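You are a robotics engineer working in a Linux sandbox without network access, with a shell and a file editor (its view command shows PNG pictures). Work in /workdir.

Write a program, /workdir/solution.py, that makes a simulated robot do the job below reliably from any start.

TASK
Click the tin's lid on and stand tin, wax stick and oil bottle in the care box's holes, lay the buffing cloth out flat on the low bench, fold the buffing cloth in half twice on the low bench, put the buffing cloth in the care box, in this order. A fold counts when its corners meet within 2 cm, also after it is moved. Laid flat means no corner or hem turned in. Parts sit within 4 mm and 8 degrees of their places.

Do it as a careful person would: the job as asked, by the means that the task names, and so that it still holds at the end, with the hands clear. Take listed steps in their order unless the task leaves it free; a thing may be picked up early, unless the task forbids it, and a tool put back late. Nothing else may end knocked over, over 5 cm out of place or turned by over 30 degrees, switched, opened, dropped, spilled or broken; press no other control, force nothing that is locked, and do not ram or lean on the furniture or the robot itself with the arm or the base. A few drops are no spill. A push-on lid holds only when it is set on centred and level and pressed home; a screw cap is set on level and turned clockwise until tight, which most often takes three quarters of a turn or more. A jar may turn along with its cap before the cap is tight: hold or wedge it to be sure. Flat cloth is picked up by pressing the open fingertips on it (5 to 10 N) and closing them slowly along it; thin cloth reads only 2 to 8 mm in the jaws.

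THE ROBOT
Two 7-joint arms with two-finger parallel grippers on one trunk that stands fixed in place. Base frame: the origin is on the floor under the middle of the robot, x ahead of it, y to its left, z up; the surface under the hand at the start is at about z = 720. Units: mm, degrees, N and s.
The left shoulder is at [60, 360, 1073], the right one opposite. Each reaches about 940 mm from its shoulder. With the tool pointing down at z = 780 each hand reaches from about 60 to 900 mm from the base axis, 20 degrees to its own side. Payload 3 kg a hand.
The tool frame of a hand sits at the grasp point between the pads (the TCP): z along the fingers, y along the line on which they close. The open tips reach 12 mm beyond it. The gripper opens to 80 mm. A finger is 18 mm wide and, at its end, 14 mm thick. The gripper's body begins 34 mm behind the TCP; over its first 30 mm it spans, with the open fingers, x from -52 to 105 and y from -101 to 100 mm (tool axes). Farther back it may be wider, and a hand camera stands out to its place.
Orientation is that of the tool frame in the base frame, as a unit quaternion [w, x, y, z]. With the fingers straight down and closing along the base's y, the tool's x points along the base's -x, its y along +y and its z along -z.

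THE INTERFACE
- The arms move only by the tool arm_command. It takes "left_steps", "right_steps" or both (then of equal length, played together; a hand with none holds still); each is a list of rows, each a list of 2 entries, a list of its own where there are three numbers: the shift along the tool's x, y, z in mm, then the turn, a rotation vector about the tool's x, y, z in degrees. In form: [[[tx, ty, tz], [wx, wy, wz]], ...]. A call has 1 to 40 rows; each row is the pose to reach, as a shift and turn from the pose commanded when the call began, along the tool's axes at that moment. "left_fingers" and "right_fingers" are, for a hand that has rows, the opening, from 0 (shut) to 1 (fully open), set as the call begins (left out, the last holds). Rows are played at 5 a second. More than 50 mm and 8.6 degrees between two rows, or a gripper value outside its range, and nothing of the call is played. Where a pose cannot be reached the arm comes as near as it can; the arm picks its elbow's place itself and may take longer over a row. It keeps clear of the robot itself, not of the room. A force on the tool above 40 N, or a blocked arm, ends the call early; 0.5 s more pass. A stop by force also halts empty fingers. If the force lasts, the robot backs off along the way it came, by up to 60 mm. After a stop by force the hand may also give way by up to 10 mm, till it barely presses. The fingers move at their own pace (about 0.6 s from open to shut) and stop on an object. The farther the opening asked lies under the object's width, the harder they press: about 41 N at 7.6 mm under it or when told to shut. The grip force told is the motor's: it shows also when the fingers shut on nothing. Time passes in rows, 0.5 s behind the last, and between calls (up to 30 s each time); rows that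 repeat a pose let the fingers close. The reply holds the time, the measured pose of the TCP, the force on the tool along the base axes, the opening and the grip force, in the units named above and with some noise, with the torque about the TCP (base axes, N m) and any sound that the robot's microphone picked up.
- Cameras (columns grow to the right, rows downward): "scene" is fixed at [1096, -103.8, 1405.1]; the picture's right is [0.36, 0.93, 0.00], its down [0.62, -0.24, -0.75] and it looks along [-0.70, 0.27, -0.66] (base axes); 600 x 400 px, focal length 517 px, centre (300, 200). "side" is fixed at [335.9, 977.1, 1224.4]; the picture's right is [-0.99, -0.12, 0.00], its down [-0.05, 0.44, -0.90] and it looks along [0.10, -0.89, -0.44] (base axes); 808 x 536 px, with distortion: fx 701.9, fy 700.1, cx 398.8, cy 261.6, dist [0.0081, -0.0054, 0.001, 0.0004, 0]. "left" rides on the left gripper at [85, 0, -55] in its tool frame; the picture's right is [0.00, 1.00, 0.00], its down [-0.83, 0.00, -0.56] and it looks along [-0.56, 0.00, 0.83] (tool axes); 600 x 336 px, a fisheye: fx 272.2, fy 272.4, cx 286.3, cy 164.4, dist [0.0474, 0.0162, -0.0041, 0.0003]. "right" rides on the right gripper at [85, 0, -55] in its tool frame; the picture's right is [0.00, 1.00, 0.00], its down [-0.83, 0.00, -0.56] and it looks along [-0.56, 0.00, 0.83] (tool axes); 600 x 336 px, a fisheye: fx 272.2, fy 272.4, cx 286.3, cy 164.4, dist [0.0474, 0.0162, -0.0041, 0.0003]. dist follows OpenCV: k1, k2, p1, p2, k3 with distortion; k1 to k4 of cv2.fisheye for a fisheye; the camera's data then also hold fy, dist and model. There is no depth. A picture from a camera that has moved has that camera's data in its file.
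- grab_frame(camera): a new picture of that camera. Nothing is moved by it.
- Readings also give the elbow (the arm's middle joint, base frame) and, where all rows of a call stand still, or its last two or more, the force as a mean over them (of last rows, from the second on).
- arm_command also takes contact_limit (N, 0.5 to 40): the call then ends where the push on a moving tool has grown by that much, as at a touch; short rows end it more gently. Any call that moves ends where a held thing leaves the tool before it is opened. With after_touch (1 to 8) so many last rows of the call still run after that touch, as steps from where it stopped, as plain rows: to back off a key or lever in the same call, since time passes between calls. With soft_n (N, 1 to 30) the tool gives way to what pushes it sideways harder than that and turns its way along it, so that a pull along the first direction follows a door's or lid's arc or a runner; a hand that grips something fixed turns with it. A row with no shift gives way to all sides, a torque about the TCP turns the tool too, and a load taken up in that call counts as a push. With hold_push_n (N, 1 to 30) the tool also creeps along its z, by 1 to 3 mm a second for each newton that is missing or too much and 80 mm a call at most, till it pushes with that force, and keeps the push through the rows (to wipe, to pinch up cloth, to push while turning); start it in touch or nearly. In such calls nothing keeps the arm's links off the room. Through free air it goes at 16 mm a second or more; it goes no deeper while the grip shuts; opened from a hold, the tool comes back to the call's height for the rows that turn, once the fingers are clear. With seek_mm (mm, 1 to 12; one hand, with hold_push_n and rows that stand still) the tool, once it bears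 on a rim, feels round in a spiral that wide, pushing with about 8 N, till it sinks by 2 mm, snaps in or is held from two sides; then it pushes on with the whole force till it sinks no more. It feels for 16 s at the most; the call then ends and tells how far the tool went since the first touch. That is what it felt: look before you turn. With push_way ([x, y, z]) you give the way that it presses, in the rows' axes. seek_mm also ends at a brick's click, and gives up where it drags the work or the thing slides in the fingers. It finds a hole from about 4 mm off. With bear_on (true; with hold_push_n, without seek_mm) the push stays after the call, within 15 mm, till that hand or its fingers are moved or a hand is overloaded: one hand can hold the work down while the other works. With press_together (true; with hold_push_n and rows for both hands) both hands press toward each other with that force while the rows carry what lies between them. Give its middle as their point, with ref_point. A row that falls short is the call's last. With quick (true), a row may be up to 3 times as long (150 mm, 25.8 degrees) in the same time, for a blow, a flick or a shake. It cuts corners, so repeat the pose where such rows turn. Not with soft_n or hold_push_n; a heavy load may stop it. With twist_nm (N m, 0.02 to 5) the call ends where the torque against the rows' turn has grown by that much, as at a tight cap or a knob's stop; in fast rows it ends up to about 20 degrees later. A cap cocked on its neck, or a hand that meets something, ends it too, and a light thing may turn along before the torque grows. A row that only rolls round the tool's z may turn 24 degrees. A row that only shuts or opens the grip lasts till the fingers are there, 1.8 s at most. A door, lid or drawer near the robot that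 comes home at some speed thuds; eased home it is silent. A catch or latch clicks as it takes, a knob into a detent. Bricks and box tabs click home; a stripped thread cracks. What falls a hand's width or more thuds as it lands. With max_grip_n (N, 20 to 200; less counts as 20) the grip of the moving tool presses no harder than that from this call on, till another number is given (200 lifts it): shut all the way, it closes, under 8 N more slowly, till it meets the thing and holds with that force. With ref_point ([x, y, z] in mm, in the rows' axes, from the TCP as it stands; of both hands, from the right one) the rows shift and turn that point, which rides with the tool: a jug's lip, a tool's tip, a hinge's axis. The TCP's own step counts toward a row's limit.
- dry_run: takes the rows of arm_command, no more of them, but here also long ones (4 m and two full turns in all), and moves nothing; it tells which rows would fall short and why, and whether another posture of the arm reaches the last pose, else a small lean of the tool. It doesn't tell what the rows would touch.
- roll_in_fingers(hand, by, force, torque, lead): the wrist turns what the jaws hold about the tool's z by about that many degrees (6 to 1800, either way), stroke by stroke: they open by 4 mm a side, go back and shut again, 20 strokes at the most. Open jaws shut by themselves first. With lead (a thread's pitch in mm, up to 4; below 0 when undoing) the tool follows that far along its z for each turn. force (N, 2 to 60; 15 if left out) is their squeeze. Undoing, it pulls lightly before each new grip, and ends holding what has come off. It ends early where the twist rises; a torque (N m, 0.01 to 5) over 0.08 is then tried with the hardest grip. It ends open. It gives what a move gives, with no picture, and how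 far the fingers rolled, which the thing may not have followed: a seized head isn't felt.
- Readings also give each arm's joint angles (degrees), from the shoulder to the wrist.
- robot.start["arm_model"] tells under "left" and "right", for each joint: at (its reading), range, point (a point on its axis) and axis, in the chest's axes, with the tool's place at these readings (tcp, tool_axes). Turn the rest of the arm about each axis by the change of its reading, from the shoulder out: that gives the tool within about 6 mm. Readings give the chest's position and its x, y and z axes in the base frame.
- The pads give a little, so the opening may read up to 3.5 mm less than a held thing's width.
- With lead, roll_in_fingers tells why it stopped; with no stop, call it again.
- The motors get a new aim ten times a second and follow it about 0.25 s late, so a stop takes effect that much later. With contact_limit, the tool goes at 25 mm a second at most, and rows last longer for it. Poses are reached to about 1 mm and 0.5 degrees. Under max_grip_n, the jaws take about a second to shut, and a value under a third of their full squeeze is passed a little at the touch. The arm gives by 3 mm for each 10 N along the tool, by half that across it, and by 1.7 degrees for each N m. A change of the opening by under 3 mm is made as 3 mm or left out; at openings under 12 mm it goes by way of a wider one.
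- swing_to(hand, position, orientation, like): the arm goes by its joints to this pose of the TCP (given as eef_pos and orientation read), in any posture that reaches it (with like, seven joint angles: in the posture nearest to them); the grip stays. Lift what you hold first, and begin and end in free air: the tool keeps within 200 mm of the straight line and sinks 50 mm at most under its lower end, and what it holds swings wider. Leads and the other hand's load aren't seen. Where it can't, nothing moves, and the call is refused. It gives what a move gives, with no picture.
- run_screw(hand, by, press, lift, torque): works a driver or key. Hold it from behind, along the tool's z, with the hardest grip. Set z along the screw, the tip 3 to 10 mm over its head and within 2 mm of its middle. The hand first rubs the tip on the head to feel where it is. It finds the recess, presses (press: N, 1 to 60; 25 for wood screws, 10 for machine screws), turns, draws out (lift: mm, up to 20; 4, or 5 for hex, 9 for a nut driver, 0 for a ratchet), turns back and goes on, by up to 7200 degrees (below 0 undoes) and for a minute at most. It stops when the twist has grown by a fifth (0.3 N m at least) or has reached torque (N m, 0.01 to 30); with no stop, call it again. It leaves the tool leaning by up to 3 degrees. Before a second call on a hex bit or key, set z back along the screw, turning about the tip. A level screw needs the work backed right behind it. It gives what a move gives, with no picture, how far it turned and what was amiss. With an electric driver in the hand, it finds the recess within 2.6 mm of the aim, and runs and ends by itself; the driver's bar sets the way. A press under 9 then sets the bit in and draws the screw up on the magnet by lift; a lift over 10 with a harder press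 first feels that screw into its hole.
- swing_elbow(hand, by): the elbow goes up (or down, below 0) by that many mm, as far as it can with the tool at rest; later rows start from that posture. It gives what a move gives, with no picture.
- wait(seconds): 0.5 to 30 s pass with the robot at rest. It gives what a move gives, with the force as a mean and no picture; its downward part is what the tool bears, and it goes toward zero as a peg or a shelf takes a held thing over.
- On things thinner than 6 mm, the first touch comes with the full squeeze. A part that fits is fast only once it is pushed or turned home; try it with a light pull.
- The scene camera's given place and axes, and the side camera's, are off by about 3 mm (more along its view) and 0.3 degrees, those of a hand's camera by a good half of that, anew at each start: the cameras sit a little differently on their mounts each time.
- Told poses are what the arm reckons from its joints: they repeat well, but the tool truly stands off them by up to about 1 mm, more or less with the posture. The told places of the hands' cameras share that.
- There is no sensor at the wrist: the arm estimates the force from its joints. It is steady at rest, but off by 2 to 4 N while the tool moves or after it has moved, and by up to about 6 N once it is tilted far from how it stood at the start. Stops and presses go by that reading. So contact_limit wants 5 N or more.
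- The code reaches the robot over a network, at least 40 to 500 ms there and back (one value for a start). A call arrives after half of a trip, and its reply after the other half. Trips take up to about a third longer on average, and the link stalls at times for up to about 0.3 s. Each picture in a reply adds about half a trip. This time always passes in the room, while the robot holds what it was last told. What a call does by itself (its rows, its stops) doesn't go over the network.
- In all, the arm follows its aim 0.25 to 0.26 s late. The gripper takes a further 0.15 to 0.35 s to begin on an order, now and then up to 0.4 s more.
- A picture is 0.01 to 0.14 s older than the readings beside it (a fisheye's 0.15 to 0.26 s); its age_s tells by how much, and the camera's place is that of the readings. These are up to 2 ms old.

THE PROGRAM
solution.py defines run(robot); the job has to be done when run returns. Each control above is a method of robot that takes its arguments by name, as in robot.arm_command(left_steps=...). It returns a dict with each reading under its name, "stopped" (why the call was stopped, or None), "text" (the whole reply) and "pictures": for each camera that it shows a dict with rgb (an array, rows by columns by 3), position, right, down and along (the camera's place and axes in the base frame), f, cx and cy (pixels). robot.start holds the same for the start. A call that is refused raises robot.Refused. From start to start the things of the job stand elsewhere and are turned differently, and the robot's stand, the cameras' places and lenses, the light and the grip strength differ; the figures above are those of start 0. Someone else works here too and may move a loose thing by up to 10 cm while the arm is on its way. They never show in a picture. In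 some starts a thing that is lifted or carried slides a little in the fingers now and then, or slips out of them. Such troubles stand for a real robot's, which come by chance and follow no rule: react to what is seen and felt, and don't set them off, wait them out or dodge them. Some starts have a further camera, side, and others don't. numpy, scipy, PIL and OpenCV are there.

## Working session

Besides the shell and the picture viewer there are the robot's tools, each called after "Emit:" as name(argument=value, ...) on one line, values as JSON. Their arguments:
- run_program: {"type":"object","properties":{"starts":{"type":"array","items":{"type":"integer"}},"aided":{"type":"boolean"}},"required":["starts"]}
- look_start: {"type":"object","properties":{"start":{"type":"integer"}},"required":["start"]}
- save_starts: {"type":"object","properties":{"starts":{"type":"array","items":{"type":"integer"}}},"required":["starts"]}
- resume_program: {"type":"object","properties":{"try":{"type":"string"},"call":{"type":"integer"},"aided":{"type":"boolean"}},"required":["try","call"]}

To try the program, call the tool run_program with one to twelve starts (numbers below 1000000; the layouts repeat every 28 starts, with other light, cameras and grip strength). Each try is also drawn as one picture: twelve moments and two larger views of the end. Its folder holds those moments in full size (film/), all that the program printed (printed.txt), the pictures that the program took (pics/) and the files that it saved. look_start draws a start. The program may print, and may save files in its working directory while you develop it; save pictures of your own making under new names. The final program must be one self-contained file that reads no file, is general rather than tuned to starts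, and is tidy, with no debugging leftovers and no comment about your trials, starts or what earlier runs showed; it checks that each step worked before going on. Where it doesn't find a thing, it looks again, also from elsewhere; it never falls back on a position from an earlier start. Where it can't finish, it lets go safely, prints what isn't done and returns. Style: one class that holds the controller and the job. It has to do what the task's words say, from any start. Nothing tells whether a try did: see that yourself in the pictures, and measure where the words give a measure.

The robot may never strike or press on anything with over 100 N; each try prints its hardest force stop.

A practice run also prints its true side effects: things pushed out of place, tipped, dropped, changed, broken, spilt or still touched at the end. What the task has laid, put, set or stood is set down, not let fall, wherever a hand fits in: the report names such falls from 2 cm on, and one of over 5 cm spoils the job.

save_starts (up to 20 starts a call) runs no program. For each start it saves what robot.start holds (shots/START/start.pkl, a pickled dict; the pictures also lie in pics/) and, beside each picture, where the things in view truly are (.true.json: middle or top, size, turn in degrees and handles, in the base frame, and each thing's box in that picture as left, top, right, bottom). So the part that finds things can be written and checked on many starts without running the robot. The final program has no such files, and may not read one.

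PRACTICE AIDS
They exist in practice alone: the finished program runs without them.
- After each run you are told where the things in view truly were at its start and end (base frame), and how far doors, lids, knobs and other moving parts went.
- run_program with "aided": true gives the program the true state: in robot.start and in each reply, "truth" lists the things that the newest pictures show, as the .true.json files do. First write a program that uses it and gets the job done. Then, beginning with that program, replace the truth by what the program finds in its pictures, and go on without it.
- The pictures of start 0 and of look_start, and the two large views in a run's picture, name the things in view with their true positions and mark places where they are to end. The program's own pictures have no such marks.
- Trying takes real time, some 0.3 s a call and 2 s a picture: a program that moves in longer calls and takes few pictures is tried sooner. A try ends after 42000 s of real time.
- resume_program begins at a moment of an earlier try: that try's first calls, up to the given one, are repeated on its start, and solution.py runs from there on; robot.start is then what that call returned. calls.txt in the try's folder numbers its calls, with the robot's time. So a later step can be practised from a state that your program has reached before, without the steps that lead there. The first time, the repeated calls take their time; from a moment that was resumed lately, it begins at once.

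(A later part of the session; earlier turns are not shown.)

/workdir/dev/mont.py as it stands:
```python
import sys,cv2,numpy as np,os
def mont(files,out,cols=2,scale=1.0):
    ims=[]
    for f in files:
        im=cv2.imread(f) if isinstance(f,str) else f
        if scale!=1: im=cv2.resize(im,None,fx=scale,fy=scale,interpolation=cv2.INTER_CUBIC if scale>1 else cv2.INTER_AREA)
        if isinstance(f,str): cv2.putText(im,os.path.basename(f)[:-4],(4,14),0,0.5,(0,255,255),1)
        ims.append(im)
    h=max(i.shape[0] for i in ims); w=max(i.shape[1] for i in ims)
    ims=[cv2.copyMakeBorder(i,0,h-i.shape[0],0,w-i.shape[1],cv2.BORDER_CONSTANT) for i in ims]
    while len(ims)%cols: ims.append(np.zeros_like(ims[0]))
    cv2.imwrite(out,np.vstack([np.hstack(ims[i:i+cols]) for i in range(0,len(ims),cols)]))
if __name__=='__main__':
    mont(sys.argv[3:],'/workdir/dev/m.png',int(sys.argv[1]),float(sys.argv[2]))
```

```bash
cd /workdir; ls runs | tail -14; d=runs/091_start256; ls $d | head -20; sed -n 1,110p $d/log.txt | cut -c1-230 | sed 's/ err .* op / op /' 
```

```text
089_start234
090_start234
091_start252
091_start254
091_start255
091_start256
091_start257
091_start258
091_start260
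091_start261
091_start263
091_start264
091_start269
091_start273
calls.txt
film
film.png
log.txt
p003_overlook.pkl
p005_find_box.pkl
p007_find_box.pkl
p009_find_box.pkl
p014_survey.pkl
p017_survey.pkl
p020_survey.pkl
p023_survey.pkl
p026_survey.pkl
p029_survey.pkl
p035_pick.pkl
p042_find_box.pkl
p044_find_box.pkl
p046_find_box.pkl
p051_survey.pkl
p054_survey.pkl
  #1 r t=2.8 rt=4 n=1 swing at [ 400. -600. 1100.] op 80.0 J [-34, -24, -1, 139, -1, 65, -35]  
  #2 l t=6.1 rt=8 n=13  at [ 579.   60. 1108.] op 80.0 J [6, 33, 27, 68, 4, 111, 34]  
  #3 picture left overlook t[343, 223, 746]/90 l[438, 138, 743]/0 s[495, 138, 768]/0 b[550, 138, 783]/0
    spot 0.44
  #4 l t=9.8 rt=16 n=14  at [454.  33. 911.] op 80.0 J [17, 9, 22, 135, -6, 37, 98]  
  #5 picture left find_box t[343, 223, 746]/90 l[438, 138, 743]/0 s[495, 138, 768]/0 b[550, 138, 783]/0
  #6 l t=13.4 rt=22 n=14  at [455.  33. 911.] op 80.0 J [9, 10, 30, 134, -8, 38, 10]  
  #7 picture left find_box t[343, 223, 746]/90 l[438, 138, 743]/0 s[495, 138, 768]/0 b[550, 138, 783]/0
  #8 l t=17.1 rt=28 n=14  at [455.  33. 911.] op 80.0 J [-5, 12, 44, 134, -13, 38, -76]  
  #9 picture left find_box t[343, 223, 746]/90 l[438, 138, 743]/0 s[495, 138, 768]/0 b[550, 138, 783]/0
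box [449.6 -80.3   0. ] 0.0 camera [ 1.2 -0.8] contrast 0.82
  #10 l t=18.4 rt=32 n=2  at [455.  33. 949.] op 80.0 J [-7, 6, 46, 133, -6, 43, -81]  
  #11 l t=21.4 rt=36 n=1 swing at [476.  16. 999.] op 80.0 J [48, 3, -8, 126, 1, 51, 9]  
  #13 l t=24.4 rt=40 n=11  at [430. 199. 954.] op 80.0 J [45, -14, -21, 152, -12, 44, -56]  
  #14 picture left survey t[343, 223, 746]/90 l[438, 138, 743]/0 s[495, 138, 768]/0 b[550, 138, 783]/0
  #16 l t=28.1 rt=47 n=14  at [370. 120. 954.] op 80.0 J [40, -14, -3, 153, 2, 45, 36]  
  #17 picture left survey t[343, 223, 746]/90 l[438, 138, 743]/0 s[495, 138, 768]/0 b[550, 138, 783]/0
  #19 l t=30.5 rt=51 n=7  at [ 539.   69. 1075.] op 80.0 J [32, 22, -8, 86, 17, 103, 23]  
  #20 picture left survey t[343, 223, 746]/90 l[438, 138, 743]/0 s[495, 138, 768]/0 b[550, 138, 783]/0
    survey lid [437.5 137.4 743.1] tilt 0 az -126 match 0.86 err [-0.5 -0.6  0.1] true tilt 0
    survey bottle [550.4 137.1 783.5] tilt 0 az -147 match 0.14 err [ 0.4 -0.9  0.5] true tilt 0
    survey open tin [342.6 220.3 746.6] tilt 98 az 93 match 0.36 err [-0.4 -2.7  0.6] true tilt 90
    survey stick [495.  137.1 768.9] tilt 0 az 7 match 0.26 err [-0.  -0.9  0.9] true tilt 0
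  #22 l t=38.7 rt=69 n=20  at [343. 225. 920.] op 80.0 J [37, -21, -6, 165, -27, 47, -47]  
  #23 picture left survey t[343, 223, 746]/90 l[438, 138, 743]/0 s[495, 138, 768]/0 b[550, 138, 783]/0
  #25 l t=43.6 rt=77 n=20  at [337. 220. 918.] op 80.0 J [27, -17, -5, 160, 11, 53, 25]  
  #26 picture left survey t[343, 223, 746]/90 l[438, 138, 743]/0 s[495, 138, 768]/0 b[550, 138, 783]/0
  #28 l t=47.4 rt=84 n=14  at [393. 171. 923.] op 80.0 J [32, 11, 1, 127, -8, 85, -7]  
  #29 picture left survey t[343, 223, 746]/90 l[438, 138, 743]/0 s[495, 138, 768]/0 b[550, 138, 783]/0
    survey open tin [343.  221.4 745.6] tilt 94 az 93 match 0.44 err [ 0.  -1.6 -0.4] true tilt 90
  #30 l t=49.9 rt=90 n=2  at [408. 162. 950.] op 80.0 J [32, 11, 2, 123, -8, 89, -8]  
  #31 l t=51.7 rt=94 n=1 swing at [ 500.  360. 1101.] op 80.0 J [0, -20, 0, 135, 0, 64, 0]  
   chose 0 gap 3.0 side 273
   chose 0 gap 8.0 side 235
  #34 r t=57.7 rt=102 n=24  at [342. 226. 817.] op 80.0 J [32, 45, 36, 102, -36, 45, -7]  
  #35 picture right pick t[343, 223, 746]/90 l[438, 138, 743]/0 s[495, 138, 768]/0 b[550, 138, 783]/0
    confirm open tin [345.6 220.8 745.6] tilt 94 az 92 match 0.13 err [ 2.6 -2.2 -0.4] true tilt 90
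ERROR the open tin is no longer in its place
  #36 l t=59.3 rt=106 n=3  at [ 500.  360. 1100.] op 80.0 J [0, -20, 0, 136, 0, 64, 0]  
  #36 r t=59.3 rt=106 n=3  at [342. 226. 817.] op 80.0 J [32, 45, 36, 102, -36, 45, -7]  
  #37 l t=60.2 rt=107 n=1  at [ 500.  360. 1100.] op 80.0 J [0, -20, 0, 136, 0, 64, 0]  
  #38 r t=61.2 rt=108 n=2  at [342. 226. 900.] op 80.0 J [28, 37, 41, 103, -30, 52, -10]  
  #39 r t=62.5 rt=110 n=3  at [341. 226. 949.] op 80.0 J [27, 32, 43, 102, -26, 56, -12]  
  #40 r t=65.4 rt=115 n=1 swing at [ 400. -600. 1100.] op 80.0 J [-33, -24, -2, 139, -1, 65, -34]  
  #41 l t=68.2 rt=119 n=11  at [454.  35. 910.] op 80.0 J [12, 9, 27, 135, -6, 37, 99]  
  #42 picture left find_box t[343, 223, 746]/90 l[438, 138, 743]/0 s[495, 138, 768]/0 b[550, 138, 783]/0
  #43 l t=71.9 rt=126 n=14  at [455.  36. 910.] op 80.0 J [4, 10, 35, 135, -9, 37, 11]  
  #44 picture left find_box t[343, 223, 746]/90 l[438, 138, 743]/0 s[495, 138, 768]/0 b[550, 138, 783]/0
  #45 l t=75.5 rt=133 n=14  at [454.  35. 910.] op 80.0 J [-9, 12, 48, 135, -15, 38, -75]  
  #46 picture left find_box t[343, 223, 746]/90 l[438, 138, 743]/0 s[495, 138, 768]/0 b[550, 138, 783]/0
box [449.4 -80.2   0. ] 0.0 camera [0.1 0. ] contrast 0.82
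  #47 l t=76.9 rt=137 n=2  at [455.  36. 950.] op 80.0 J [-11, 6, 51, 134, -6, 43, -81]  
  #48 l t=79.8 rt=140 n=1 swing at [ 477.   18. 1000.] op 80.0 J [48, 4, -9, 125, 1, 51, 9]  
  #50 l t=82.8 rt=144 n=11  at [429. 200. 953.] op 80.0 J [44, -14, -20, 153, -12, 43, -56]  
  #51 picture left survey t[343, 223, 746]/90 l[438, 138, 743]/0 s[495, 138, 768]/0 b[550, 138, 783]/0
  #53 l t=86.8 rt=150 n=14  at [370. 120. 953.] op 80.0 J [39, -14, -2, 153, 2, 44, 35]  
  #54 picture left survey t[343, 223, 746]/90 l[438, 138, 743]/0 s[495, 138, 768]/0 b[550, 138, 783]/0
  #56 l t=89.1 rt=154 n=7  at [ 538.   70. 1074.] op 80.0 J [35, 22, -11, 87, 18, 103, 22]  
  #57 picture left survey t[343, 223, 746]/90 l[438, 138, 743]/0 s[495, 138, 768]/0 b[550, 138, 783]/0
    survey open tin [342.4 220.3 746.9] tilt 98 az 93 match 0.35 err [-0.6 -2.7  0.9] true tilt 90
  #59 l t=95.5 rt=165 n=20  at [344. 226. 918.] op 80.0 J [37, -21, -5, 165, -28, 46, -47]  
  #60 picture left survey t[343, 223, 746]/90 l[438, 138, 743]/0 s[495, 138, 768]/0 b[550, 138, 783]/0
  #62 l t=100.4 rt=173 n=20  at [338. 219. 918.] op 80.0 J [29, -17, -7, 160, 10, 53, 25]  
  #63 picture left survey t[343, 223, 746]/90 l[438, 138, 743]/0 s[495, 138, 768]/0 b[550, 138, 783]/0
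  #65 l t=104.2 rt=179 n=14  at [393. 170. 924.] op 80.0 J [34, 11, 0, 127, -8, 85, -8]  
  #66 picture left survey t[343, 223, 746]/90 l[438, 138, 743]/0 s[495, 138, 768]/0 b[550, 138, 783]/0
    survey open tin [342.9 221.6 746.6] tilt 94 az 92 match 0.43 err [-0.1 -1.4  0.6] true tilt 90
  #68 l t=109.4 rt=188 n=14  at [345. 227. 917.] op 80.0 J [35, -21, -3, 165, -27, 46, -48]  
  #69 picture left survey t[343, 223, 746]/90 l[438, 138, 743]/0 s[495, 138, 768]/0 b[550, 138, 783]/0
  #71 l t=114.3 rt=195 n=20  at [339. 221. 917.] op 80.0 J [25, -17, -3, 160, 11, 53, 24]  
  #72 picture left survey t[343, 223, 746]/90 l[438, 138, 743]/0 s[495, 138, 768]/0 b[550, 138, 783]/0
  #74 l t=118.1 rt=201 n=14  at [394. 171. 924.] op 80.0 J [30, 11, 4, 127, -9, 85, -7]  
  #75 picture left survey t[343, 223, 746]/90 l[438, 138, 743]/0 s[495, 138, 768]/0 b[550, 138, 783]/0
    survey open tin [343.  221.6 746.2] tilt 94 az 92 match 0.44 err [-0.  -1.4  0.2] true tilt 90
  #76 l t=120.7 rt=207 n=2  at [409. 162. 950.] op 80.0 J [30, 11, 4, 123, -8, 89, -8]  
  #77 l t=123.3 rt=211 n=1 swing at [ 500.  359. 1100.] op 80.0 J [0, -20, 0, 136, 0, 64, 0]  
   chose 0 gap 3.0 side 272
   chose 0 gap 8.0 side 235
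  #80 r t=129.3 rt=218 n=24  at [338. 226. 817.] op 80.0 J [32, 45, 36, 102, -36, 45, -6]  
  #81 picture right pick t[343, 223, 746]/90 l[438, 138, 743]/0 s[495, 138, 768]/0 b[550, 138, 783]/0
    confirm open tin [345.5 220.4 746.2] tilt 94 az 91 match 0.14 err [ 2.5 -2.6  0.2] true tilt 90
ERROR the open tin is no longer in its place
  #82 l t=131.7 rt=223 n=3  at [ 500.  360. 1100.] op 80.0 J [0, -20, 0, 136, 0, 64, 0]  
  #82 r t=131.7 rt=223 n=3  at [338. 225. 817.] op 80.0 J [32, 45, 36, 102, -36, 45, -6]  
  #83 l t=132.5 rt=224 n=1  at [ 500.  360. 1100.] op 80.0 J [0, -20, 0, 136, 0, 64, 0]  
  #84 r t=133.5 rt=225 n=2  at [338. 225. 900.] op 80.0 J [29, 36, 41, 103, -30, 52, -10]  
  #85 r t=134.8 rt=226 n=3  at [338. 225. 950.] op 80.0 J [27, 32, 43, 102, -26, 56, -12]  
ERROR (attempt) recover it found no way there; nothing moved
  #86 dry left [429. 200. 953.] side 90 FAIL ['row 2, 3 (row 2: the arm would meet the other arm; short by 37.0 mm and 14.0 degrees; no clear posture reaches the last pose from here; it
  #87 dry left [370. 120. 953.] side 180 FAIL ['row 1, 2 (row 1: the arm would meet the other arm; short by 57.0 mm and 1.0 degrees; no clear posture reaches the last pose from here)']
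  #89 l t=137.8 rt=231 n=9  at [ 538.   70. 1074.] op 80.0 J [14, 23, 14, 87, 10, 102, 28]  
  #90 picture left survey t[343, 223, 746]/90 l[438, 138, 743]/0 s[495, 138, 768]/0 b[550, 138, 783]/0
    survey open tin None
  #91 dry left [390. 255. 908.] side 80 FAIL ['row 3, 4 (row 3: the arm would meet the other arm; short by 73.0 mm and 26.0 degrees; no clear posture reaches the last pose from here)']
  #92 dry left [384. 249. 908.] side 190 FAIL ['row 2 (row 2: the arm would meet the other arm; short by 105.0 mm and 7.0 degrees; no clear posture reaches the last pose from here; it do
  #94 l t=143.0 rt=239 n=12  at [442. 196. 920.] op 80.0 J [-37, 54, 76, 114, -44, 111, 21]  
  #95 picture left survey t[343, 223, 746]/90 l[438, 138, 743]/0 s[495, 138, 768]/0 b[550, 138, 783]/0
    survey open tin None
  #96 l t=144.2 rt=242 n=2  at [440. 199. 942.] op 80.0 J [-40, 54, 81, 115, -43, 113, 22]  
  #97 l t=147.8 rt=247 n=1 swing at [ 557.  150. 1000.] op 80.0 J [26, 4, -3, 125, 0, 52, -7]  
  #99 l t=151.3 rt=252 n=14  at [651. 124. 909.] op 80.0 J [25, 29, 1, 103, -23, 56, -60]  
  #100 picture left survey t[343, 223, 746]/90 l[438, 138, 743]/0 s[495, 138, 768]/0 b[550, 138, 783]/0
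  #102 l t=156.9 rt=261 n=20  at [645. 118. 908.] op 80.0 J [10, 35, 12, 92, 3, 70, 30]  
  #103 picture left survey t[343, 223, 746]/90 l[438, 138, 743]/0 s[495, 138, 768]/0 b[550, 138, 783]/0
  #105 l t=160.7 rt=267 n=6  at [563. 119. 928.] op 80.0 J [-48, 54, 82, 121, -62, 66, 64]  
  #106 picture left survey t[343, 223, 746]/90 l[438, 138, 743]/0 s[495, 138, 768]/0 b[550, 138, 783]/0
    survey open tin None
  #107 l t=162.1 rt=270 n=2  at [563. 120. 950.] op 80.0 J [-49, 55, 86, 120, -61, 69, 64]  
  #108 l t=166.5 rt=275 n=1 swing at [ 547.  127. 1000.] op 80.0 J [30, 4, -5, 125, 0, 51, -5]  
  #110 l t=171.0 rt=281 n=14  at [450. -74. 908.] op 80.0 J [16, 31, 40, 107, -36, 68, -26]  
```

```bash
cd /workdir; d=runs/091_start256; sed -n 110,210p $d/log.txt | cut -c1-200 | sed 's/ err .* op / op /' | grep -v "^  #[0-9]* picture" | head -75; grep -n "picture" $d/log.txt | sed -n 25,48p | cut -c1-140; cat $d/printed.txt | head; cat dev/show.py
```

```text
  #110 l t=171.0 rt=281 n=14  at [450. -74. 908.] op 80.0 J [16, 31, 40, 107, -36, 68, -26]  
  #113 l t=176.0 rt=289 n=20  at [443. -81. 908.] op 80.0 J [14, 28, 33, 110, 1, 57, 55]  
  #115 dry left [363. -80. 929.] side 180 FAIL ['row 1 (row 1: the arm would meet the other arm; short by 62.0 mm and 17.0 degrees; no clear posture reaches the last pose from here; it do
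    survey open tin [ 618.2 -290.2  738.4] tilt 37 az -47 match 0.20 err [ 275.2 -513.2   -7.6] true tilt 90
  #116 l t=178.4 rt=295 n=2  at [443. -80. 949.] op 80.0 J [13, 24, 34, 109, 3, 62, 55]  
ERROR it found no way there; nothing moved
  #117 l t=179.8 rt=297 n=3  at [443. -80. 950.] op 80.0 J [13, 24, 34, 109, 3, 62, 55]  
  #117 r t=179.8 rt=297 n=3  at [338. 225. 950.] op 80.0 J [27, 32, 43, 102, -26, 56, -12]  
  #118 l t=180.7 rt=299 n=1  at [443. -80. 950.] op 80.0 J [13, 24, 34, 109, 3, 62, 55]  
  #119 r t=181.5 rt=300 n=1  at [338. 225. 950.] op 80.0 J [27, 32, 43, 102, -26, 56, -12]  
  #120 r t=188.5 rt=310 n=1 swing at [ 399. -600. 1100.] op 80.0 J [-35, -24, 0, 139, 0, 65, -35]  
  #121 l t=191.2 rt=314 n=10  at [454.  36. 911.] op 80.0 J [16, 8, 23, 135, -6, 37, 98]  
  #123 l t=194.8 rt=320 n=14  at [454.  36. 911.] op 80.0 J [8, 9, 31, 135, -8, 37, 10]  
  #125 l t=198.4 rt=326 n=14  at [454.  36. 911.] op 80.0 J [-4, 11, 43, 135, -12, 38, -77]  
box [449.4 -80.3   0. ] -0.0 camera [-0.2 -0. ] contrast 0.82
  #127 l t=199.8 rt=329 n=2  at [455.  37. 950.] op 80.0 J [-6, 5, 45, 134, -5, 43, -82]  
  #128 l t=202.8 rt=333 n=1 swing at [ 477.   17. 1000.] op 80.0 J [46, 4, -6, 125, 0, 51, 9]  
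  #130 l t=205.2 rt=336 n=8  at [ 574. -215.  931.] op 80.0 J [49, 50, -2, 64, 2, 65, -13]  
    survey open tin None
ERROR the open tin was not found
  #132 l t=206.6 rt=339 n=3  at [ 574. -215.  931.] op 80.0 J [49, 50, -2, 64, 2, 65, -13]  
  #132 r t=206.6 rt=339 n=3  at [ 400. -600. 1100.] op 80.0 J [-35, -24, 0, 139, 0, 65, -35]  
  #133 l t=207.4 rt=340 n=1  at [ 574. -215.  931.] op 80.0 J [49, 50, -2, 64, 2, 65, -13]  
  #134 r t=208.2 rt=341 n=1  at [ 400. -600. 1100.] op 80.0 J [-35, -24, 0, 139, 0, 65, -35]  
  #135 l t=212.3 rt=347 n=17  at [455.  36. 910.] op 80.0 J [64, 9, -25, 135, 7, 38, 89]  
  #137 l t=215.9 rt=353 n=14  at [455.  36. 911.] op 80.0 J [54, 8, -15, 135, 4, 37, 2]  
  #139 l t=219.6 rt=358 n=14  at [455.  36. 911.] op 80.0 J [49, 8, -10, 135, 3, 37, -88]  
box [449.3 -80.4   0. ] -0.0 camera [0.  0.1] contrast 0.82
  #142 l t=222.1 rt=363 n=7  at [430. 200. 952.] op 80.0 J [42, -14, -18, 152, -11, 43, -58]  
  #145 l t=225.8 rt=369 n=14  at [370. 120. 952.] op 80.0 J [37, -14, 0, 153, 4, 44, 34]  
  #148 l t=228.2 rt=373 n=7  at [ 538.   70. 1074.] op 80.0 J [30, 22, -6, 87, 16, 102, 23]  
    survey open tin [342.3 220.2 746.9] tilt 98 az 93 match 0.35 err [-0.7 -2.8  0.9] true tilt 90
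  #151 l t=234.7 rt=385 n=20  at [343. 226. 917.] op 80.0 J [35, -21, -3, 165, -26, 46, -48]  
  #154 l t=239.7 rt=393 n=20  at [337. 219. 918.] op 80.0 J [25, -17, -3, 160, 12, 53, 24]  
  #157 l t=243.4 rt=400 n=14  at [392. 170. 924.] op 80.0 J [30, 11, 3, 127, -8, 85, -7]  
    survey open tin [343.  221.5 745.7] tilt 94 az 93 match 0.44 err [ 0.  -1.5 -0.3] true tilt 90
  #160 l t=248.5 rt=410 n=14  at [344. 227. 916.] op 80.0 J [32, -20, 0, 165, -25, 45, -49]  
  #163 l t=253.4 rt=417 n=20  at [338. 221. 916.] op 80.0 J [22, -16, 0, 160, 13, 54, 23]  
  #166 l t=257.2 rt=424 n=14  at [394. 172. 922.] op 80.0 J [27, 12, 6, 127, -9, 85, -7]  
    survey open tin [342.8 221.4 746.1] tilt 94 az 92 match 0.44 err [-0.2 -1.6  0.1] true tilt 90
  #168 l t=260.1 rt=431 n=2  at [408. 164. 950.] op 80.0 J [27, 11, 6, 123, -9, 89, -8]  
  #169 l t=262.6 rt=434 n=1 swing at [ 501.  359. 1099.] op 80.0 J [0, -20, 0, 135, 0, 64, 0]  
   chose 0 gap 3.0 side 272
   chose 0 gap 8.0 side 235
  #172 r t=268.4 rt=444 n=24  at [345. 227. 818.] op 80.0 J [32, 45, 35, 101, -36, 45, -7]  
    confirm open tin [345.5 220.7 746.1] tilt 94 az 92 match 0.14 err [ 2.5 -2.3  0.1] true tilt 90
FATAL ^
  File "solution.py", line 968, in standing
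    self.stand_up(name)
    ~~~~~~~~~~~~~^^^^^^
  File "solution.py", line 949, in stand_up
    self.pick(hand, name, grip)
    ~~~~~~~~~^^^^^^^^^^^^^^^^^^
  File "solution.py", line 863, in pick
    if self.confirm(name, self.picture(hand)) > 12:
       ~~~~~~~~~~~~^^^^^^^^^^^^^^^^^^^^^^^^^^
  File "solution.py", line 813, in confirm
    raise RuntimeError(f'the {name} is no longer in its place')
RuntimeError: the open tin is no longer in its place

  #174 l t=270.8 rt=449 n=3  at [ 500.  360. 1100.] op 80.0 J [0, -20, 0, 136, 0, 64, 0]  
  #174 r t=270.8 rt=449 n=3  at [345. 227. 818.] op 80.0 J [32, 45, 35, 101, -36, 45, -7]  
  #175 l t=271.6 rt=450 n=1  at [ 500.  360. 1100.] op 80.0 J [0, -20, 0, 136, 0, 64, 0]  
  #176 r t=272.6 rt=451 n=2  at [346. 226. 899.] op 80.0 J [29, 37, 40, 102, -30, 52, -10]  
  #177 r t=273.9 rt=453 n=3  at [346. 227. 950.] op 80.0 J [27, 32, 43, 101, -26, 57, -12]  
  #178 r t=276.6 rt=457 n=1 swing at [ 399. -600. 1100.] op 80.0 J [-34, -24, -1, 139, -1, 65, -35]  
  #179 l t=279.4 rt=461 n=11  at [453.  37. 911.] op 80.0 J [12, 9, 28, 135, -7, 38, 99]  
  #181 l t=283.0 rt=467 n=14  at [454.  36. 912.] op 80.0 J [4, 10, 35, 135, -9, 37, 11]  
  #183 l t=286.6 rt=473 n=14  at [454.  35. 912.] op 80.0 J [-8, 12, 47, 135, -14, 38, -75]  
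box [449.5 -79.9   0. ] 0.0 camera [ 0.2 -0.1] contrast 0.83
  #185 l t=288.0 rt=477 n=2  at [454.  37. 950.] op 80.0 J [-11, 5, 50, 134, -6, 42, -81]  
  #186 l t=291.0 rt=481 n=1 swing at [ 477.   17. 1000.] op 80.0 J [46, 3, -7, 125, 0, 51, 9]  
  #188 l t=293.7 rt=486 n=10  at [429. 199. 953.] op 80.0 J [44, -14, -21, 152, -12, 43, -56]  
  #191 l t=297.6 rt=492 n=14  at [369. 120. 953.] op 80.0 J [39, -15, -2, 154, 3, 44, 35]  
  #194 l t=300.0 rt=497 n=7  at [ 538.   70. 1073.] op 80.0 J [35, 22, -11, 86, 18, 103, 22]  
92:  #90 picture left survey t[343, 223, 746]/90 l[438, 138, 743]/0 s[495, 138, 768]/0 b[550, 138, 783]/0
97:  #95 picture left survey t[343, 223, 746]/90 l[438, 138, 743]/0 s[495, 138, 768]/0 b[550, 138, 783]/0
102:  #100 picture left survey t[343, 223, 746]/90 l[438, 138, 743]/0 s[495, 138, 768]/0 b[550, 138, 783]/0
104:  #103 picture left survey t[343, 223, 746]/90 l[438, 138, 743]/0 s[495, 138, 768]/0 b[550, 138, 783]/0
106:  #106 picture left survey t[343, 223, 746]/90 l[438, 138, 743]/0 s[495, 138, 768]/0 b[550, 138, 783]/0
111:  #111 picture left survey t[343, 223, 746]/90 l[438, 138, 743]/0 s[495, 138, 768]/0 b[550, 138, 783]/0
113:  #114 picture left survey t[343, 223, 746]/90 l[438, 138, 743]/0 s[495, 138, 768]/0 b[550, 138, 783]/0
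124:  #122 picture left find_box t[343, 223, 746]/90 l[438, 138, 743]/0 s[495, 138, 768]/0 b[550, 138, 783]/0
126:  #124 picture left find_box t[343, 223, 746]/90 l[438, 138, 743]/0 s[495, 138, 768]/0 b[550, 138, 783]/0
128:  #126 picture left find_box t[343, 223, 746]/90 l[438, 138, 743]/0 s[495, 138, 768]/0 b[550, 138, 783]/0
133:  #131 picture left survey t[343, 223, 746]/90 l[438, 138, 743]/0 s[495, 138, 768]/0 b[550, 138, 783]/0
141:  #136 picture left find_box t[343, 223, 746]/90 l[438, 138, 743]/0 s[495, 138, 768]/0 b[550, 138, 783]/0
143:  #138 picture left find_box t[343, 223, 746]/90 l[438, 138, 743]/0 s[495, 138, 768]/0 b[550, 138, 783]/0
145:  #140 picture left find_box t[343, 223, 746]/90 l[438, 138, 743]/0 s[495, 138, 768]/0 b[550, 138, 783]/0
148:  #143 picture left survey t[343, 223, 746]/90 l[438, 138, 743]/0 s[495, 138, 768]/0 b[550, 138, 783]/0
150:  #146 picture left survey t[343, 223, 746]/90 l[438, 138, 743]/0 s[495, 138, 768]/0 b[550, 138, 783]/0
152:  #149 picture left survey t[343, 223, 746]/90 l[438, 138, 743]/0 s[495, 138, 768]/0 b[550, 138, 783]/0
155:  #152 picture left survey t[343, 223, 746]/90 l[438, 138, 743]/0 s[495, 138, 768]/0 b[550, 138, 783]/0
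157:  #155 picture left survey t[343, 223, 746]/90 l[438, 138, 743]/0 s[495, 138, 768]/0 b[550, 138, 783]/0
159:  #158 picture left survey t[343, 223, 746]/90 l[438, 138, 743]/0 s[495, 138, 768]/0 b[550, 138, 783]/0
162:  #161 picture left survey t[343, 223, 746]/90 l[438, 138, 743]/0 s[495, 138, 768]/0 b[550, 138, 783]/0
164:  #164 picture left survey t[343, 223, 746]/90 l[438, 138, 743]/0 s[495, 138, 768]/0 b[550, 138, 783]/0
166:  #167 picture left survey t[343, 223, 746]/90 l[438, 138, 743]/0 s[495, 138, 768]/0 b[550, 138, 783]/0
173:  #173 picture right pick t[343, 223, 746]/90 l[438, 138, 743]/0 s[495, 138, 768]/0 b[550, 138, 783]/0
import sys,pickle,glob,os; sys.path.insert(0,'/workdir/dev')
import numpy as np,cv2
from base1 import ortho,project
from mont import mont
def th(d,name):
    for t in d['truth'] or []:
        if t['name']==name and 'centre' in t: return t
def top(f,res=1.6,z=722,half=290):
    d=pickle.load(open(f,'rb')); t=th(d,'buffing cloth'); c=np.array(t['centre'])
    x0,y0=c[0]-half,c[1]-half
    o=ortho(d['pic'],x0,x0+2*half,y0,y0+2*half,z,res)[:,:,::-1].copy()
    for k in t['own_corners']: cv2.circle(o,(int((k[1]-y0)/res),int((k[0]-x0)/res)),3,(0,0,255),-1)
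    cv2.putText(o,f.split('/')[-2][4:]+' '+os.path.basename(f)[1:-4]+' %.2f'%t['lies_open'],(3,14),0,0.5,(0,255,255),1)
    return o
def raw(f):
    d=pickle.load(open(f,'rb')); t=th(d,'buffing cloth'); o=d['pic']['rgb'][:,:,::-1].copy()
    if t:
      for k in project(d['pic'],np.array(t['own_corners'])): cv2.circle(o,tuple(int(v) for v in np.clip(k,-999,999)),2,(0,0,255),-1)
    cv2.putText(o,f.split('/')[-2][4:]+' '+os.path.basename(f)[1:-4],(3,14),0,0.5,(0,255,255),1)
    return o
if __name__=='__main__':
    mode,cols,sc=sys.argv[1],int(sys.argv[2]),float(sys.argv[3])
    mont([top(f,sc) if mode=='top' else raw(f) for f in sys.argv[4:]],'/workdir/dev/m.png',cols,1 if mode=='top' else sc)
```

```bash
cd /workdir; cat src/d_see.py | sed -n 1,249p
```

```text
def tint(rgb):
    """log(red / green) and log(blue / green) of each pixel."""
    logs = np.log(cv2.GaussianBlur(rgb.astype(np.float32), (0, 0), 0.6) + 6)
    return logs[..., [0, 2]] - logs[..., 1:2]


def bench_tint(picture):
    """The tint of the bench's wood in this camera: the commonest warm one among the light pixels on the bench."""
    pixels = project(picture, grid((350, -300), (900, 700), BENCH, 8))
    tints, light = sample(tint(picture['rgb']), pixels), sample(picture['rgb'], pixels).mean(2)
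    seen = (light > 0) & (pixels[..., 1] < 220)
    tints = tints[seen & (light >= np.median(light[seen]))]
    warm = tints[tints[:, 0] - tints[:, 1] >= np.median(tints[:, 0] - tints[:, 1])]
    return np.median(warm, 0)


def prepare(picture, white, pose, opening, load=None):
    """The picture with its tints, and with a mask of the pixels that the hand and its load do not cover."""
    clear = np.zeros(picture['rgb'].shape[:2], np.float32)
    clear[2:-25, 2:-2] = 1
    covers = [[(x, side * (opening / 2 + y), z) for x in (-10, 10)
               for y, z in ((0, 12), (13, 12), (0, -8), (28, -22), (28, -34), (12, -34))] for side in (-1, 1)]
    for points in covers + ([outside(load.name, load)] if load else []):
        hull = cv2.convexHull(project(picture, np.array(points) @ pose[1].T + pose[0]).round().astype(np.int32))
        cv2.fillConvexPoly(clear, hull, 0)
        cv2.polylines(clear, [hull], True, 0, 13)
    return dict(picture, clear=clear, tint=tint(picture['rgb']) - white)


def evidence(picture, colour):
    """From -1 (no) to 1 (yes) for each pixel: has it this colour? Greys are common, so they count for less."""
    if colour not in picture:
        u, v = picture['tint'][..., 0], picture['tint'][..., 1]
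        if colour in ('grey', 'mirror'):
            doubt = np.clip(-0.5 * (u + 0.025), -0.012, 0.012) if colour == 'grey' else 0
            margin = np.minimum(0.24 - np.hypot(u + 0.07, v - 0.07), doubt)
        else:
            hue, tolerance, least = COLOURS[colour]
            saturation = np.hypot(u, v)
            off = np.abs(wrap(np.degrees(np.arctan2(v, u)) - hue))
            margin = np.minimum(saturation - least, np.radians(tolerance - off) * saturation)
        picture[colour] = (np.clip(margin / 0.04, -1, 1) * picture['clear']).astype(np.float32)
    return picture[colour]


@lru_cache(maxsize=None)
def surface(name, step):
    """Points on a thing, about its middle, with their normals (as long as their areas) and colours."""
    points, normals, colours = [], [], []
    r0, z0 = 0, 0
    for r1, z1, colour in PROFILES[name]:
        rings = int(np.ceil(np.hypot(r1 - r0, z1 - z0) / step))
        for t in (np.arange(rings) + 0.5) / rings:
            r, z = r0 + t * (r1 - r0), z0 + t * (z1 - z0)
            count = 4 * int(np.ceil(r * 1.8 / step))
            for k in np.arange(count) + 0.5:
                if name == 'stick':
                    side, along = divmod(4 * k / count, 1)
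                    out = heading(90 * side)
                    point, girth = r * (out + (2 * along - 1) * heading(90 * side + 90)), 8 * r
                else:
                    out = heading(360 * k / count)
                    point, girth = r * out, 2 * np.pi * r
                points.append(point + (z - height(name) / 2) * UP)
                normals.append(((z1 - z0) * out + (r0 - r1) * UP) * girth / count / rings)
                colours.append(colour)
        r0, z0 = r1, z1
    return np.array(points, np.float32), np.array(normals, np.float32), np.array(colours)


def height(name):
    return PROFILES[name][-1][1]


def radius(name):
    return PROFILES[name][0][0]


def outside(name, pose, step=4):
    return surface(name, step)[0] @ pose.axes.T + pose.middle


def tilt(pose):
    return np.degrees(np.arccos(np.clip(pose.axes[2, 2], -1, 1)))


def terrain(box, points):
    """Height of the bench, the board or the box under these points."""
    x, y = np.moveaxis((points - box.middle) @ box.axes, -1, 0)[:2]
    z = np.where((abs(x) < 135) & (abs(y - 50) < 220), BOARD, BENCH)
    z = np.where((abs(x) < 120) & (abs(y) < 157.5), RIM, z)
    z = np.where((abs(x) < 112) & (abs(y + 37) < 112.5), FLOOR, z)
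    z = np.where((abs(x) < 112) & (abs(y - 116) < 33.5), INSERT, z)
    for hole_x, hole_y, half in HOLES.values():
        z = np.where(np.hypot(x - hole_x, y - hole_y) < half + 5, FLOOR, z)
    return z


def squat(name):
    return height(name) < 2 * radius(name)


def matcher(name, pictures, step, others=None, box=None, above=0):
    """A function that rates many poses of a thing at once: their scores, and those of a perfect match.
    What other things cover, or what is not above a height, does not count. With a box given, a pose must rest."""
    points, normals, colours = surface(name, step)
    kinds, kind = np.unique(colours, return_inverse=True)
    views = []
    for picture in pictures:
        covered = np.zeros_like(picture['clear'])
        for other, pose in (others or {}).items():
            hull = cv2.convexHull(project(picture, outside(other, pose)).round().astype(np.int32))
            cv2.fillConvexPoly(covered, hull, 1)
            cv2.polylines(covered, [hull], True, 1, 3)
        images = [np.minimum(evidence(picture, k), 1 - 1.2 * covered) if box else evidence(picture, k) * (1 - covered)
                  for k in kinds]
        stack = np.vstack([cv2.GaussianBlur(image, (0, 0), 0.3 + 0.3 * step) for image in images])
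        views.append((picture, stack, picture['clear'] * (1 - covered)))

    def rate(middles, axes):
        axes = axes.astype(np.float32).transpose(0, 2, 1)
        where, facing = points @ axes + middles[:, None].astype(np.float32), normals @ axes
        facing *= where[..., 2:] > above
        score, best = 0, 0
        for picture, stack, clear in views:
            rows, columns = clear.shape
            sight = picture['position'].astype(np.float32) - where
            distance = np.linalg.norm(picture['position'] - middles, axis=1, keepdims=True)
            area = np.maximum(np.einsum('ijk,ijk->ij', facing, sight), 0) * picture['f'] ** 2 / distance ** 3
            pixels = np.clip(project(picture, where), 0, (columns - 1, rows - 1)).astype(np.float32)
            best += (area * sample(clear, pixels)).sum(1)
            pixels[..., 1] += rows * kind
            score += (area * sample(stack, pixels)).sum(1)
        if box:
            gaps = np.sort(where[:, ::3, 2] - terrain(box, where[:, ::3]), axis=1)
            score -= 0.02 * best * (np.clip(gaps[:, 0] - 5, 0, 20) + np.clip(-gaps[:, gaps.shape[1] // 12] - 4, 0, 20))
        return score, best
    return rate


def climb(rate, middle, axes, spread, rounds=14, count=50):
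    """The best pose nearby; spread gives the mm along and the degrees about x, y and z that are searched."""
    random = np.random.default_rng(0)
    mean, covariance = np.zeros(6), np.eye(6)
    for _ in range(rounds):
        tries = random.multivariate_normal(mean, covariance, count)
        steps = tries * spread
        turns = Rotation.from_rotvec(steps[:, 3:], degrees=True).as_matrix()
        good = tries[np.argsort(-rate(middle + steps[:, :3], turns @ axes)[0])[:count // 5]]
        covariance = 0.4 * covariance + 0.6 * (good - mean).T @ (good - mean) / len(good)
        mean = good.mean(0)
    mean = mean * spread
    middle, axes = middle + mean[:3], Rotation.from_rotvec(mean[3:], degrees=True).as_matrix() @ axes
    score, best = (value[0] for value in rate(middle[None], axes[None]))
    return SimpleNamespace(middle=middle, axes=axes, score=score, match=score / max(best, 100))


def search(name, pictures, box, others):
    """Finds a thing, standing, leaning or lying, in pictures taken from two places or more."""
    plane = grid(box.middle - (230, 230, 0), box.middle + (400, 650, 0), BOARD + 15, 3)
    peaks = []
    for colour in TELLTALES[name]:
        for picture in pictures[:2]:
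            heat = np.maximum(sample(evidence(picture, colour), project(picture, plane)), 0)
            heat = cv2.GaussianBlur(heat, (0, 0), 3)
            spots = np.argwhere((heat == cv2.dilate(heat, np.ones((13, 13)))) & (heat > 0.15))
            peaks += [plane[i, j] for i, j in sorted(spots, key=lambda s: -heat[s[0], s[1]])[:10]]
    random = np.random.default_rng(0)
    rough, rate = matcher(name, pictures, 8, others, box), matcher(name, pictures, 4, others, box)
    found = []
    for lean in (0, 30, 90, 180) if squat(name) else (0, 90):
        guesses = []
        for peak in peaks:
            axes = Rotation.from_euler('ZY', [(a, lean) for a in random.uniform(0, 360, 150)], degrees=True).as_matrix()
            middles = peak + random.normal(0, 0.12 * height(name) + 6, (150, 3))
            middles[:, 2] = terrain(box, middles) + (radius(name) if lean == 90 else height(name) / 2)
            score = rough(middles, axes)[0]
            guesses.append((score.max(), middles[score.argmax()], axes[score.argmax()]))
        for _, middle, axes in sorted(guesses, key=lambda guess: -guess[0])[:3]:
            pose = climb(rate, middle, axes, (6, 6, 4, 12, 12, 20) if lean % 180 else (6, 6, 4, 0, 0, 20))
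            if lean == 0 or (tilt(pose) > 15 if squat(name) else 50 < tilt(pose) < 130):
                found.append((pose.score * (1.15 if lean == 0 else 1), pose))
    return max(found, key=lambda entry: entry[0], default=(0, None))[1]


def shades(picture):
    """Two images: one is high on the wood round the holes and low in them, one is high on the tops of the walls."""
    return np.moveaxis(picture['rgb'].astype(np.float32) @ np.array([[1, 0], [0, 0], [-0.7, 1]], np.float32), -1, 0)


def spot_box(picture):
    """The box's rough pose, by the thin light lines that the tops of its walls make; None if it is not to be seen."""
    plane = grid((50, -700), (1050, 600), RIM, 2.5)
    pixels = project(picture, plane)
    view = np.log(sample(shades(picture)[1], pixels) + 10)
    lines = np.tanh(4 * cv2.morphologyEx(view, cv2.MORPH_TOPHAT, np.ones((7, 7)))) * sample(picture['clear'], pixels)
    lines -= cv2.GaussianBlur(lines, (0, 0), 6)
    patch = grid((-200, -200), (200, 200), 0, 2.5)
    best = 0.12, None
    for yaw in range(-42, 43, 2):
        axes = turn(UP, yaw)
        x, y, _ = np.moveaxis(patch @ axes, -1, 0)
        walls = (abs(x) < 120) & (abs(y) < 157.5) & ((abs(x) > 112) | (abs(y) > 149.5) | (abs(y - 78.7) < 4))
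        likeness = cv2.matchTemplate(lines, walls.astype(np.float32) / walls.sum().item(), cv2.TM_CCORR)
        i, j = np.unravel_index(likeness.argmax(), likeness.shape)
        if likeness[i, j] > best[0]:
            best = likeness[i, j], SimpleNamespace(middle=at(plane[i, j] + 200, 0), axes=axes)
    log('    spot %.2f' % best[0])  #D
    return best[1]


def box_edges():
    """Points on the rims of the holes and on the edges of the walls' tops, with the ways to their light sides."""
    rims, walls = [], []
    for name, (x, y, half) in HOLES.items():
        for angle in np.arange(0, 360, 7.5) + 3.75:
            normal = heading(90 * round(angle / 90) if name == 'stick' else angle)
            rims.append(((x, y, INSERT) + half * heading(angle) / (heading(angle) @ normal), normal))
    for sign in (-1, 1):
        for edge in (-1, 1):
            walls += [((x, 116 + 37.3 * sign + 4 * edge, RIM), (0, -edge, 0)) for x in range(-105, 106, 7)]
            walls += [((116 * sign + 4 * edge, y, RIM), (-edge, 0, 0)) for y in (*range(88, 145, 3), *range(0, 70, 6))]
    return [np.array(edges, float).swapaxes(0, 1) for edges in (rims, walls)]


def fit_box(pictures, box):
    """Fits the box in close pictures. If they are several, taken with the hand turned differently, they also tell how
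    far the camera sits off its told place. Gives the box's pose, that error and the contrast at the walls."""
    edges = box_edges()

    def contrasts(v, images, width):
        error, totals = np.append(v[3:], (0, 0)), np.zeros((2, 2))
        for picture, pair in zip(pictures, images):
            for total, image, (points, normals) in zip(totals, pair, edges):
                sides = np.stack([points + width * normals, points - width * normals]) @ turn(UP, v[2]).T + at(v, 0)
                pixels = project(picture, sides - error[0] * picture['right'] - error[1] * picture['down'])
                (light, dark), seen = sample(image, pixels), sample(picture['clear'], pixels).min(0)
                total += seen @ np.tanh((light - dark) / 50), seen.sum()
        return totals[:, 0] / np.maximum(totals[:, 1], 60)

    v = np.array([*box.middle[:2], azimuth(box.axes[:, 0]), 0, 0][:5 if len(pictures) > 1 else 3])
    for width in (4, 2, 1.5):
        images = [[cv2.GaussianBlur(image, (0, 0), 0.6 * width) for image in shades(picture)] for picture in pictures]
        simplex = v + np.vstack([0 * v, np.eye(len(v)) * width / 2])
        v = minimize(lambda w: -contrasts(w, images, width) @ (1, 0.3), v, method='Nelder-Mead',
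                     options={'initial_simplex': simplex, 'xatol': 0.03}).x
    return SimpleNamespace(middle=at(v, 0), axes=turn(UP, v[2])), v[3:], contrasts(v, images, 4)[1]
```

```bash
cd /workdir; grep -h "    confirm" runs/0{09,11,15,21,22,72,91}_*/log.txt | awk '{n=$2; if(n=="open"){n="open_tin"}; for(i=1;i<=NF;i++) if($i=="match") m=$(i+1); print n, m, $NF}' | sort -k1,1 -k2,2n | awk '{a[$1]=a[$1]" "$2"/"$3; c[$1]++; if(c[$1]<=12) b[$1]=b[$1]" "$2"/"$3} END{for(k in b) print k, c[k], b[k]}'; grep -h "    survey" runs/0{21,22,72,91}_*/log.txt | grep match | awk '{n=$2; if(n=="open"){n="open_tin"}; for(i=1;i<=NF;i++) if($i=="match") m=$(i+1); print n, m, $NF}' | sort -k1,1 -k2,2n | awk '{c[$1]++; if(c[$1]<=12) b[$1]=b[$1]" "$2"/"$3} END{for(k in b) print k, c[k], b[k]}'; python dev/show.py raw 2 1 runs/091_start256/p035_pick.pkl runs/091_start256/p023_survey.pkl; cat dev/c7.py
```

```text
open_tin 159  -0.30/0 0.13/90 0.14/90 0.14/90 0.17/90 0.18/90 0.19/90 0.20/90 0.20/90 0.21/90 0.22/90 0.38/0
tin 95  0.71/0 0.71/0 0.74/0 0.75/0 0.76/0 0.79/0 0.80/0 0.80/0 0.81/0 0.81/0 0.85/0 0.85/0
lid 87  0.80/0 0.81/0 0.81/0 0.85/0 0.86/0 0.87/0 0.87/0 0.87/0 0.88/0 0.88/0 0.88/0 0.89/0
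stick 203  0.02/0 0.06/0 0.08/0 0.09/0 0.14/0 0.18/0 0.18/0 0.20/0 0.20/0 0.21/0 0.22/0 0.22/0
bottle 163  0.09/90 0.09/90 0.10/90 0.13/90 0.22/0 0.24/0 0.24/0 0.25/0 0.25/0 0.25/90 0.27/0 0.27/0
open_tin 126  -2.43/0 -2.00/0 -1.90/0 -0.13/0 -0.03/0 -0.02/0 0.00/0 0.00/0 0.12/0 0.16/0 0.20/90 0.25/0
lid 48  0.83/0 0.84/0 0.84/0 0.84/0 0.85/0 0.85/0 0.85/0 0.85/0 0.85/0 0.85/0 0.85/0 0.85/0
stick 115  0.15/0 0.15/90 0.16/90 0.17/0 0.18/0 0.18/0 0.18/0 0.18/0 0.19/0 0.20/0 0.20/0 0.20/0
bottle 83  0.06/0 0.08/0 0.08/0 0.09/0 0.10/0 0.11/0 0.11/90 0.11/90 0.11/90 0.11/90 0.12/0 0.12/0


def run(robot):
    import os, re
    m = re.search(r'start(\d+)', os.getcwd()); v = int(m.group(1)) if m else 0
    DEV.k = STARTS.index(v) if v in STARTS else v
    def enough():
        if time.time() - DEV.t > LIMIT: raise TimeoutError('time')
    DEV.enough = enough
    job = CareBoxJob(robot)
    try:
        job.persist(job.take_stock)
        job.persist(job.close_tin)
        for name in HOLES: job.persist(job.stow, name)
        log('  == rigid done')
    except Exception as e:
        log('FATAL', traceback.format_exc()[-500:])
        job.load = None; job.attempt(job.recover)
    try:
        for _ in range(9):
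            job.pack_cloth(); log('  == boxed')
            if time.time() - DEV.t > LIMIT - 1500: break
            job.park('right')
    except TimeoutError:
        log('FATAL time')
    except Exception as e:
        log('FATAL', traceback.format_exc()[-600:])
    job.free_hands()
STARTS = [252, 254, 255, 256, 257, 258, 260, 261, 263, 264, 269, 273]
LIMIT = 5600
```

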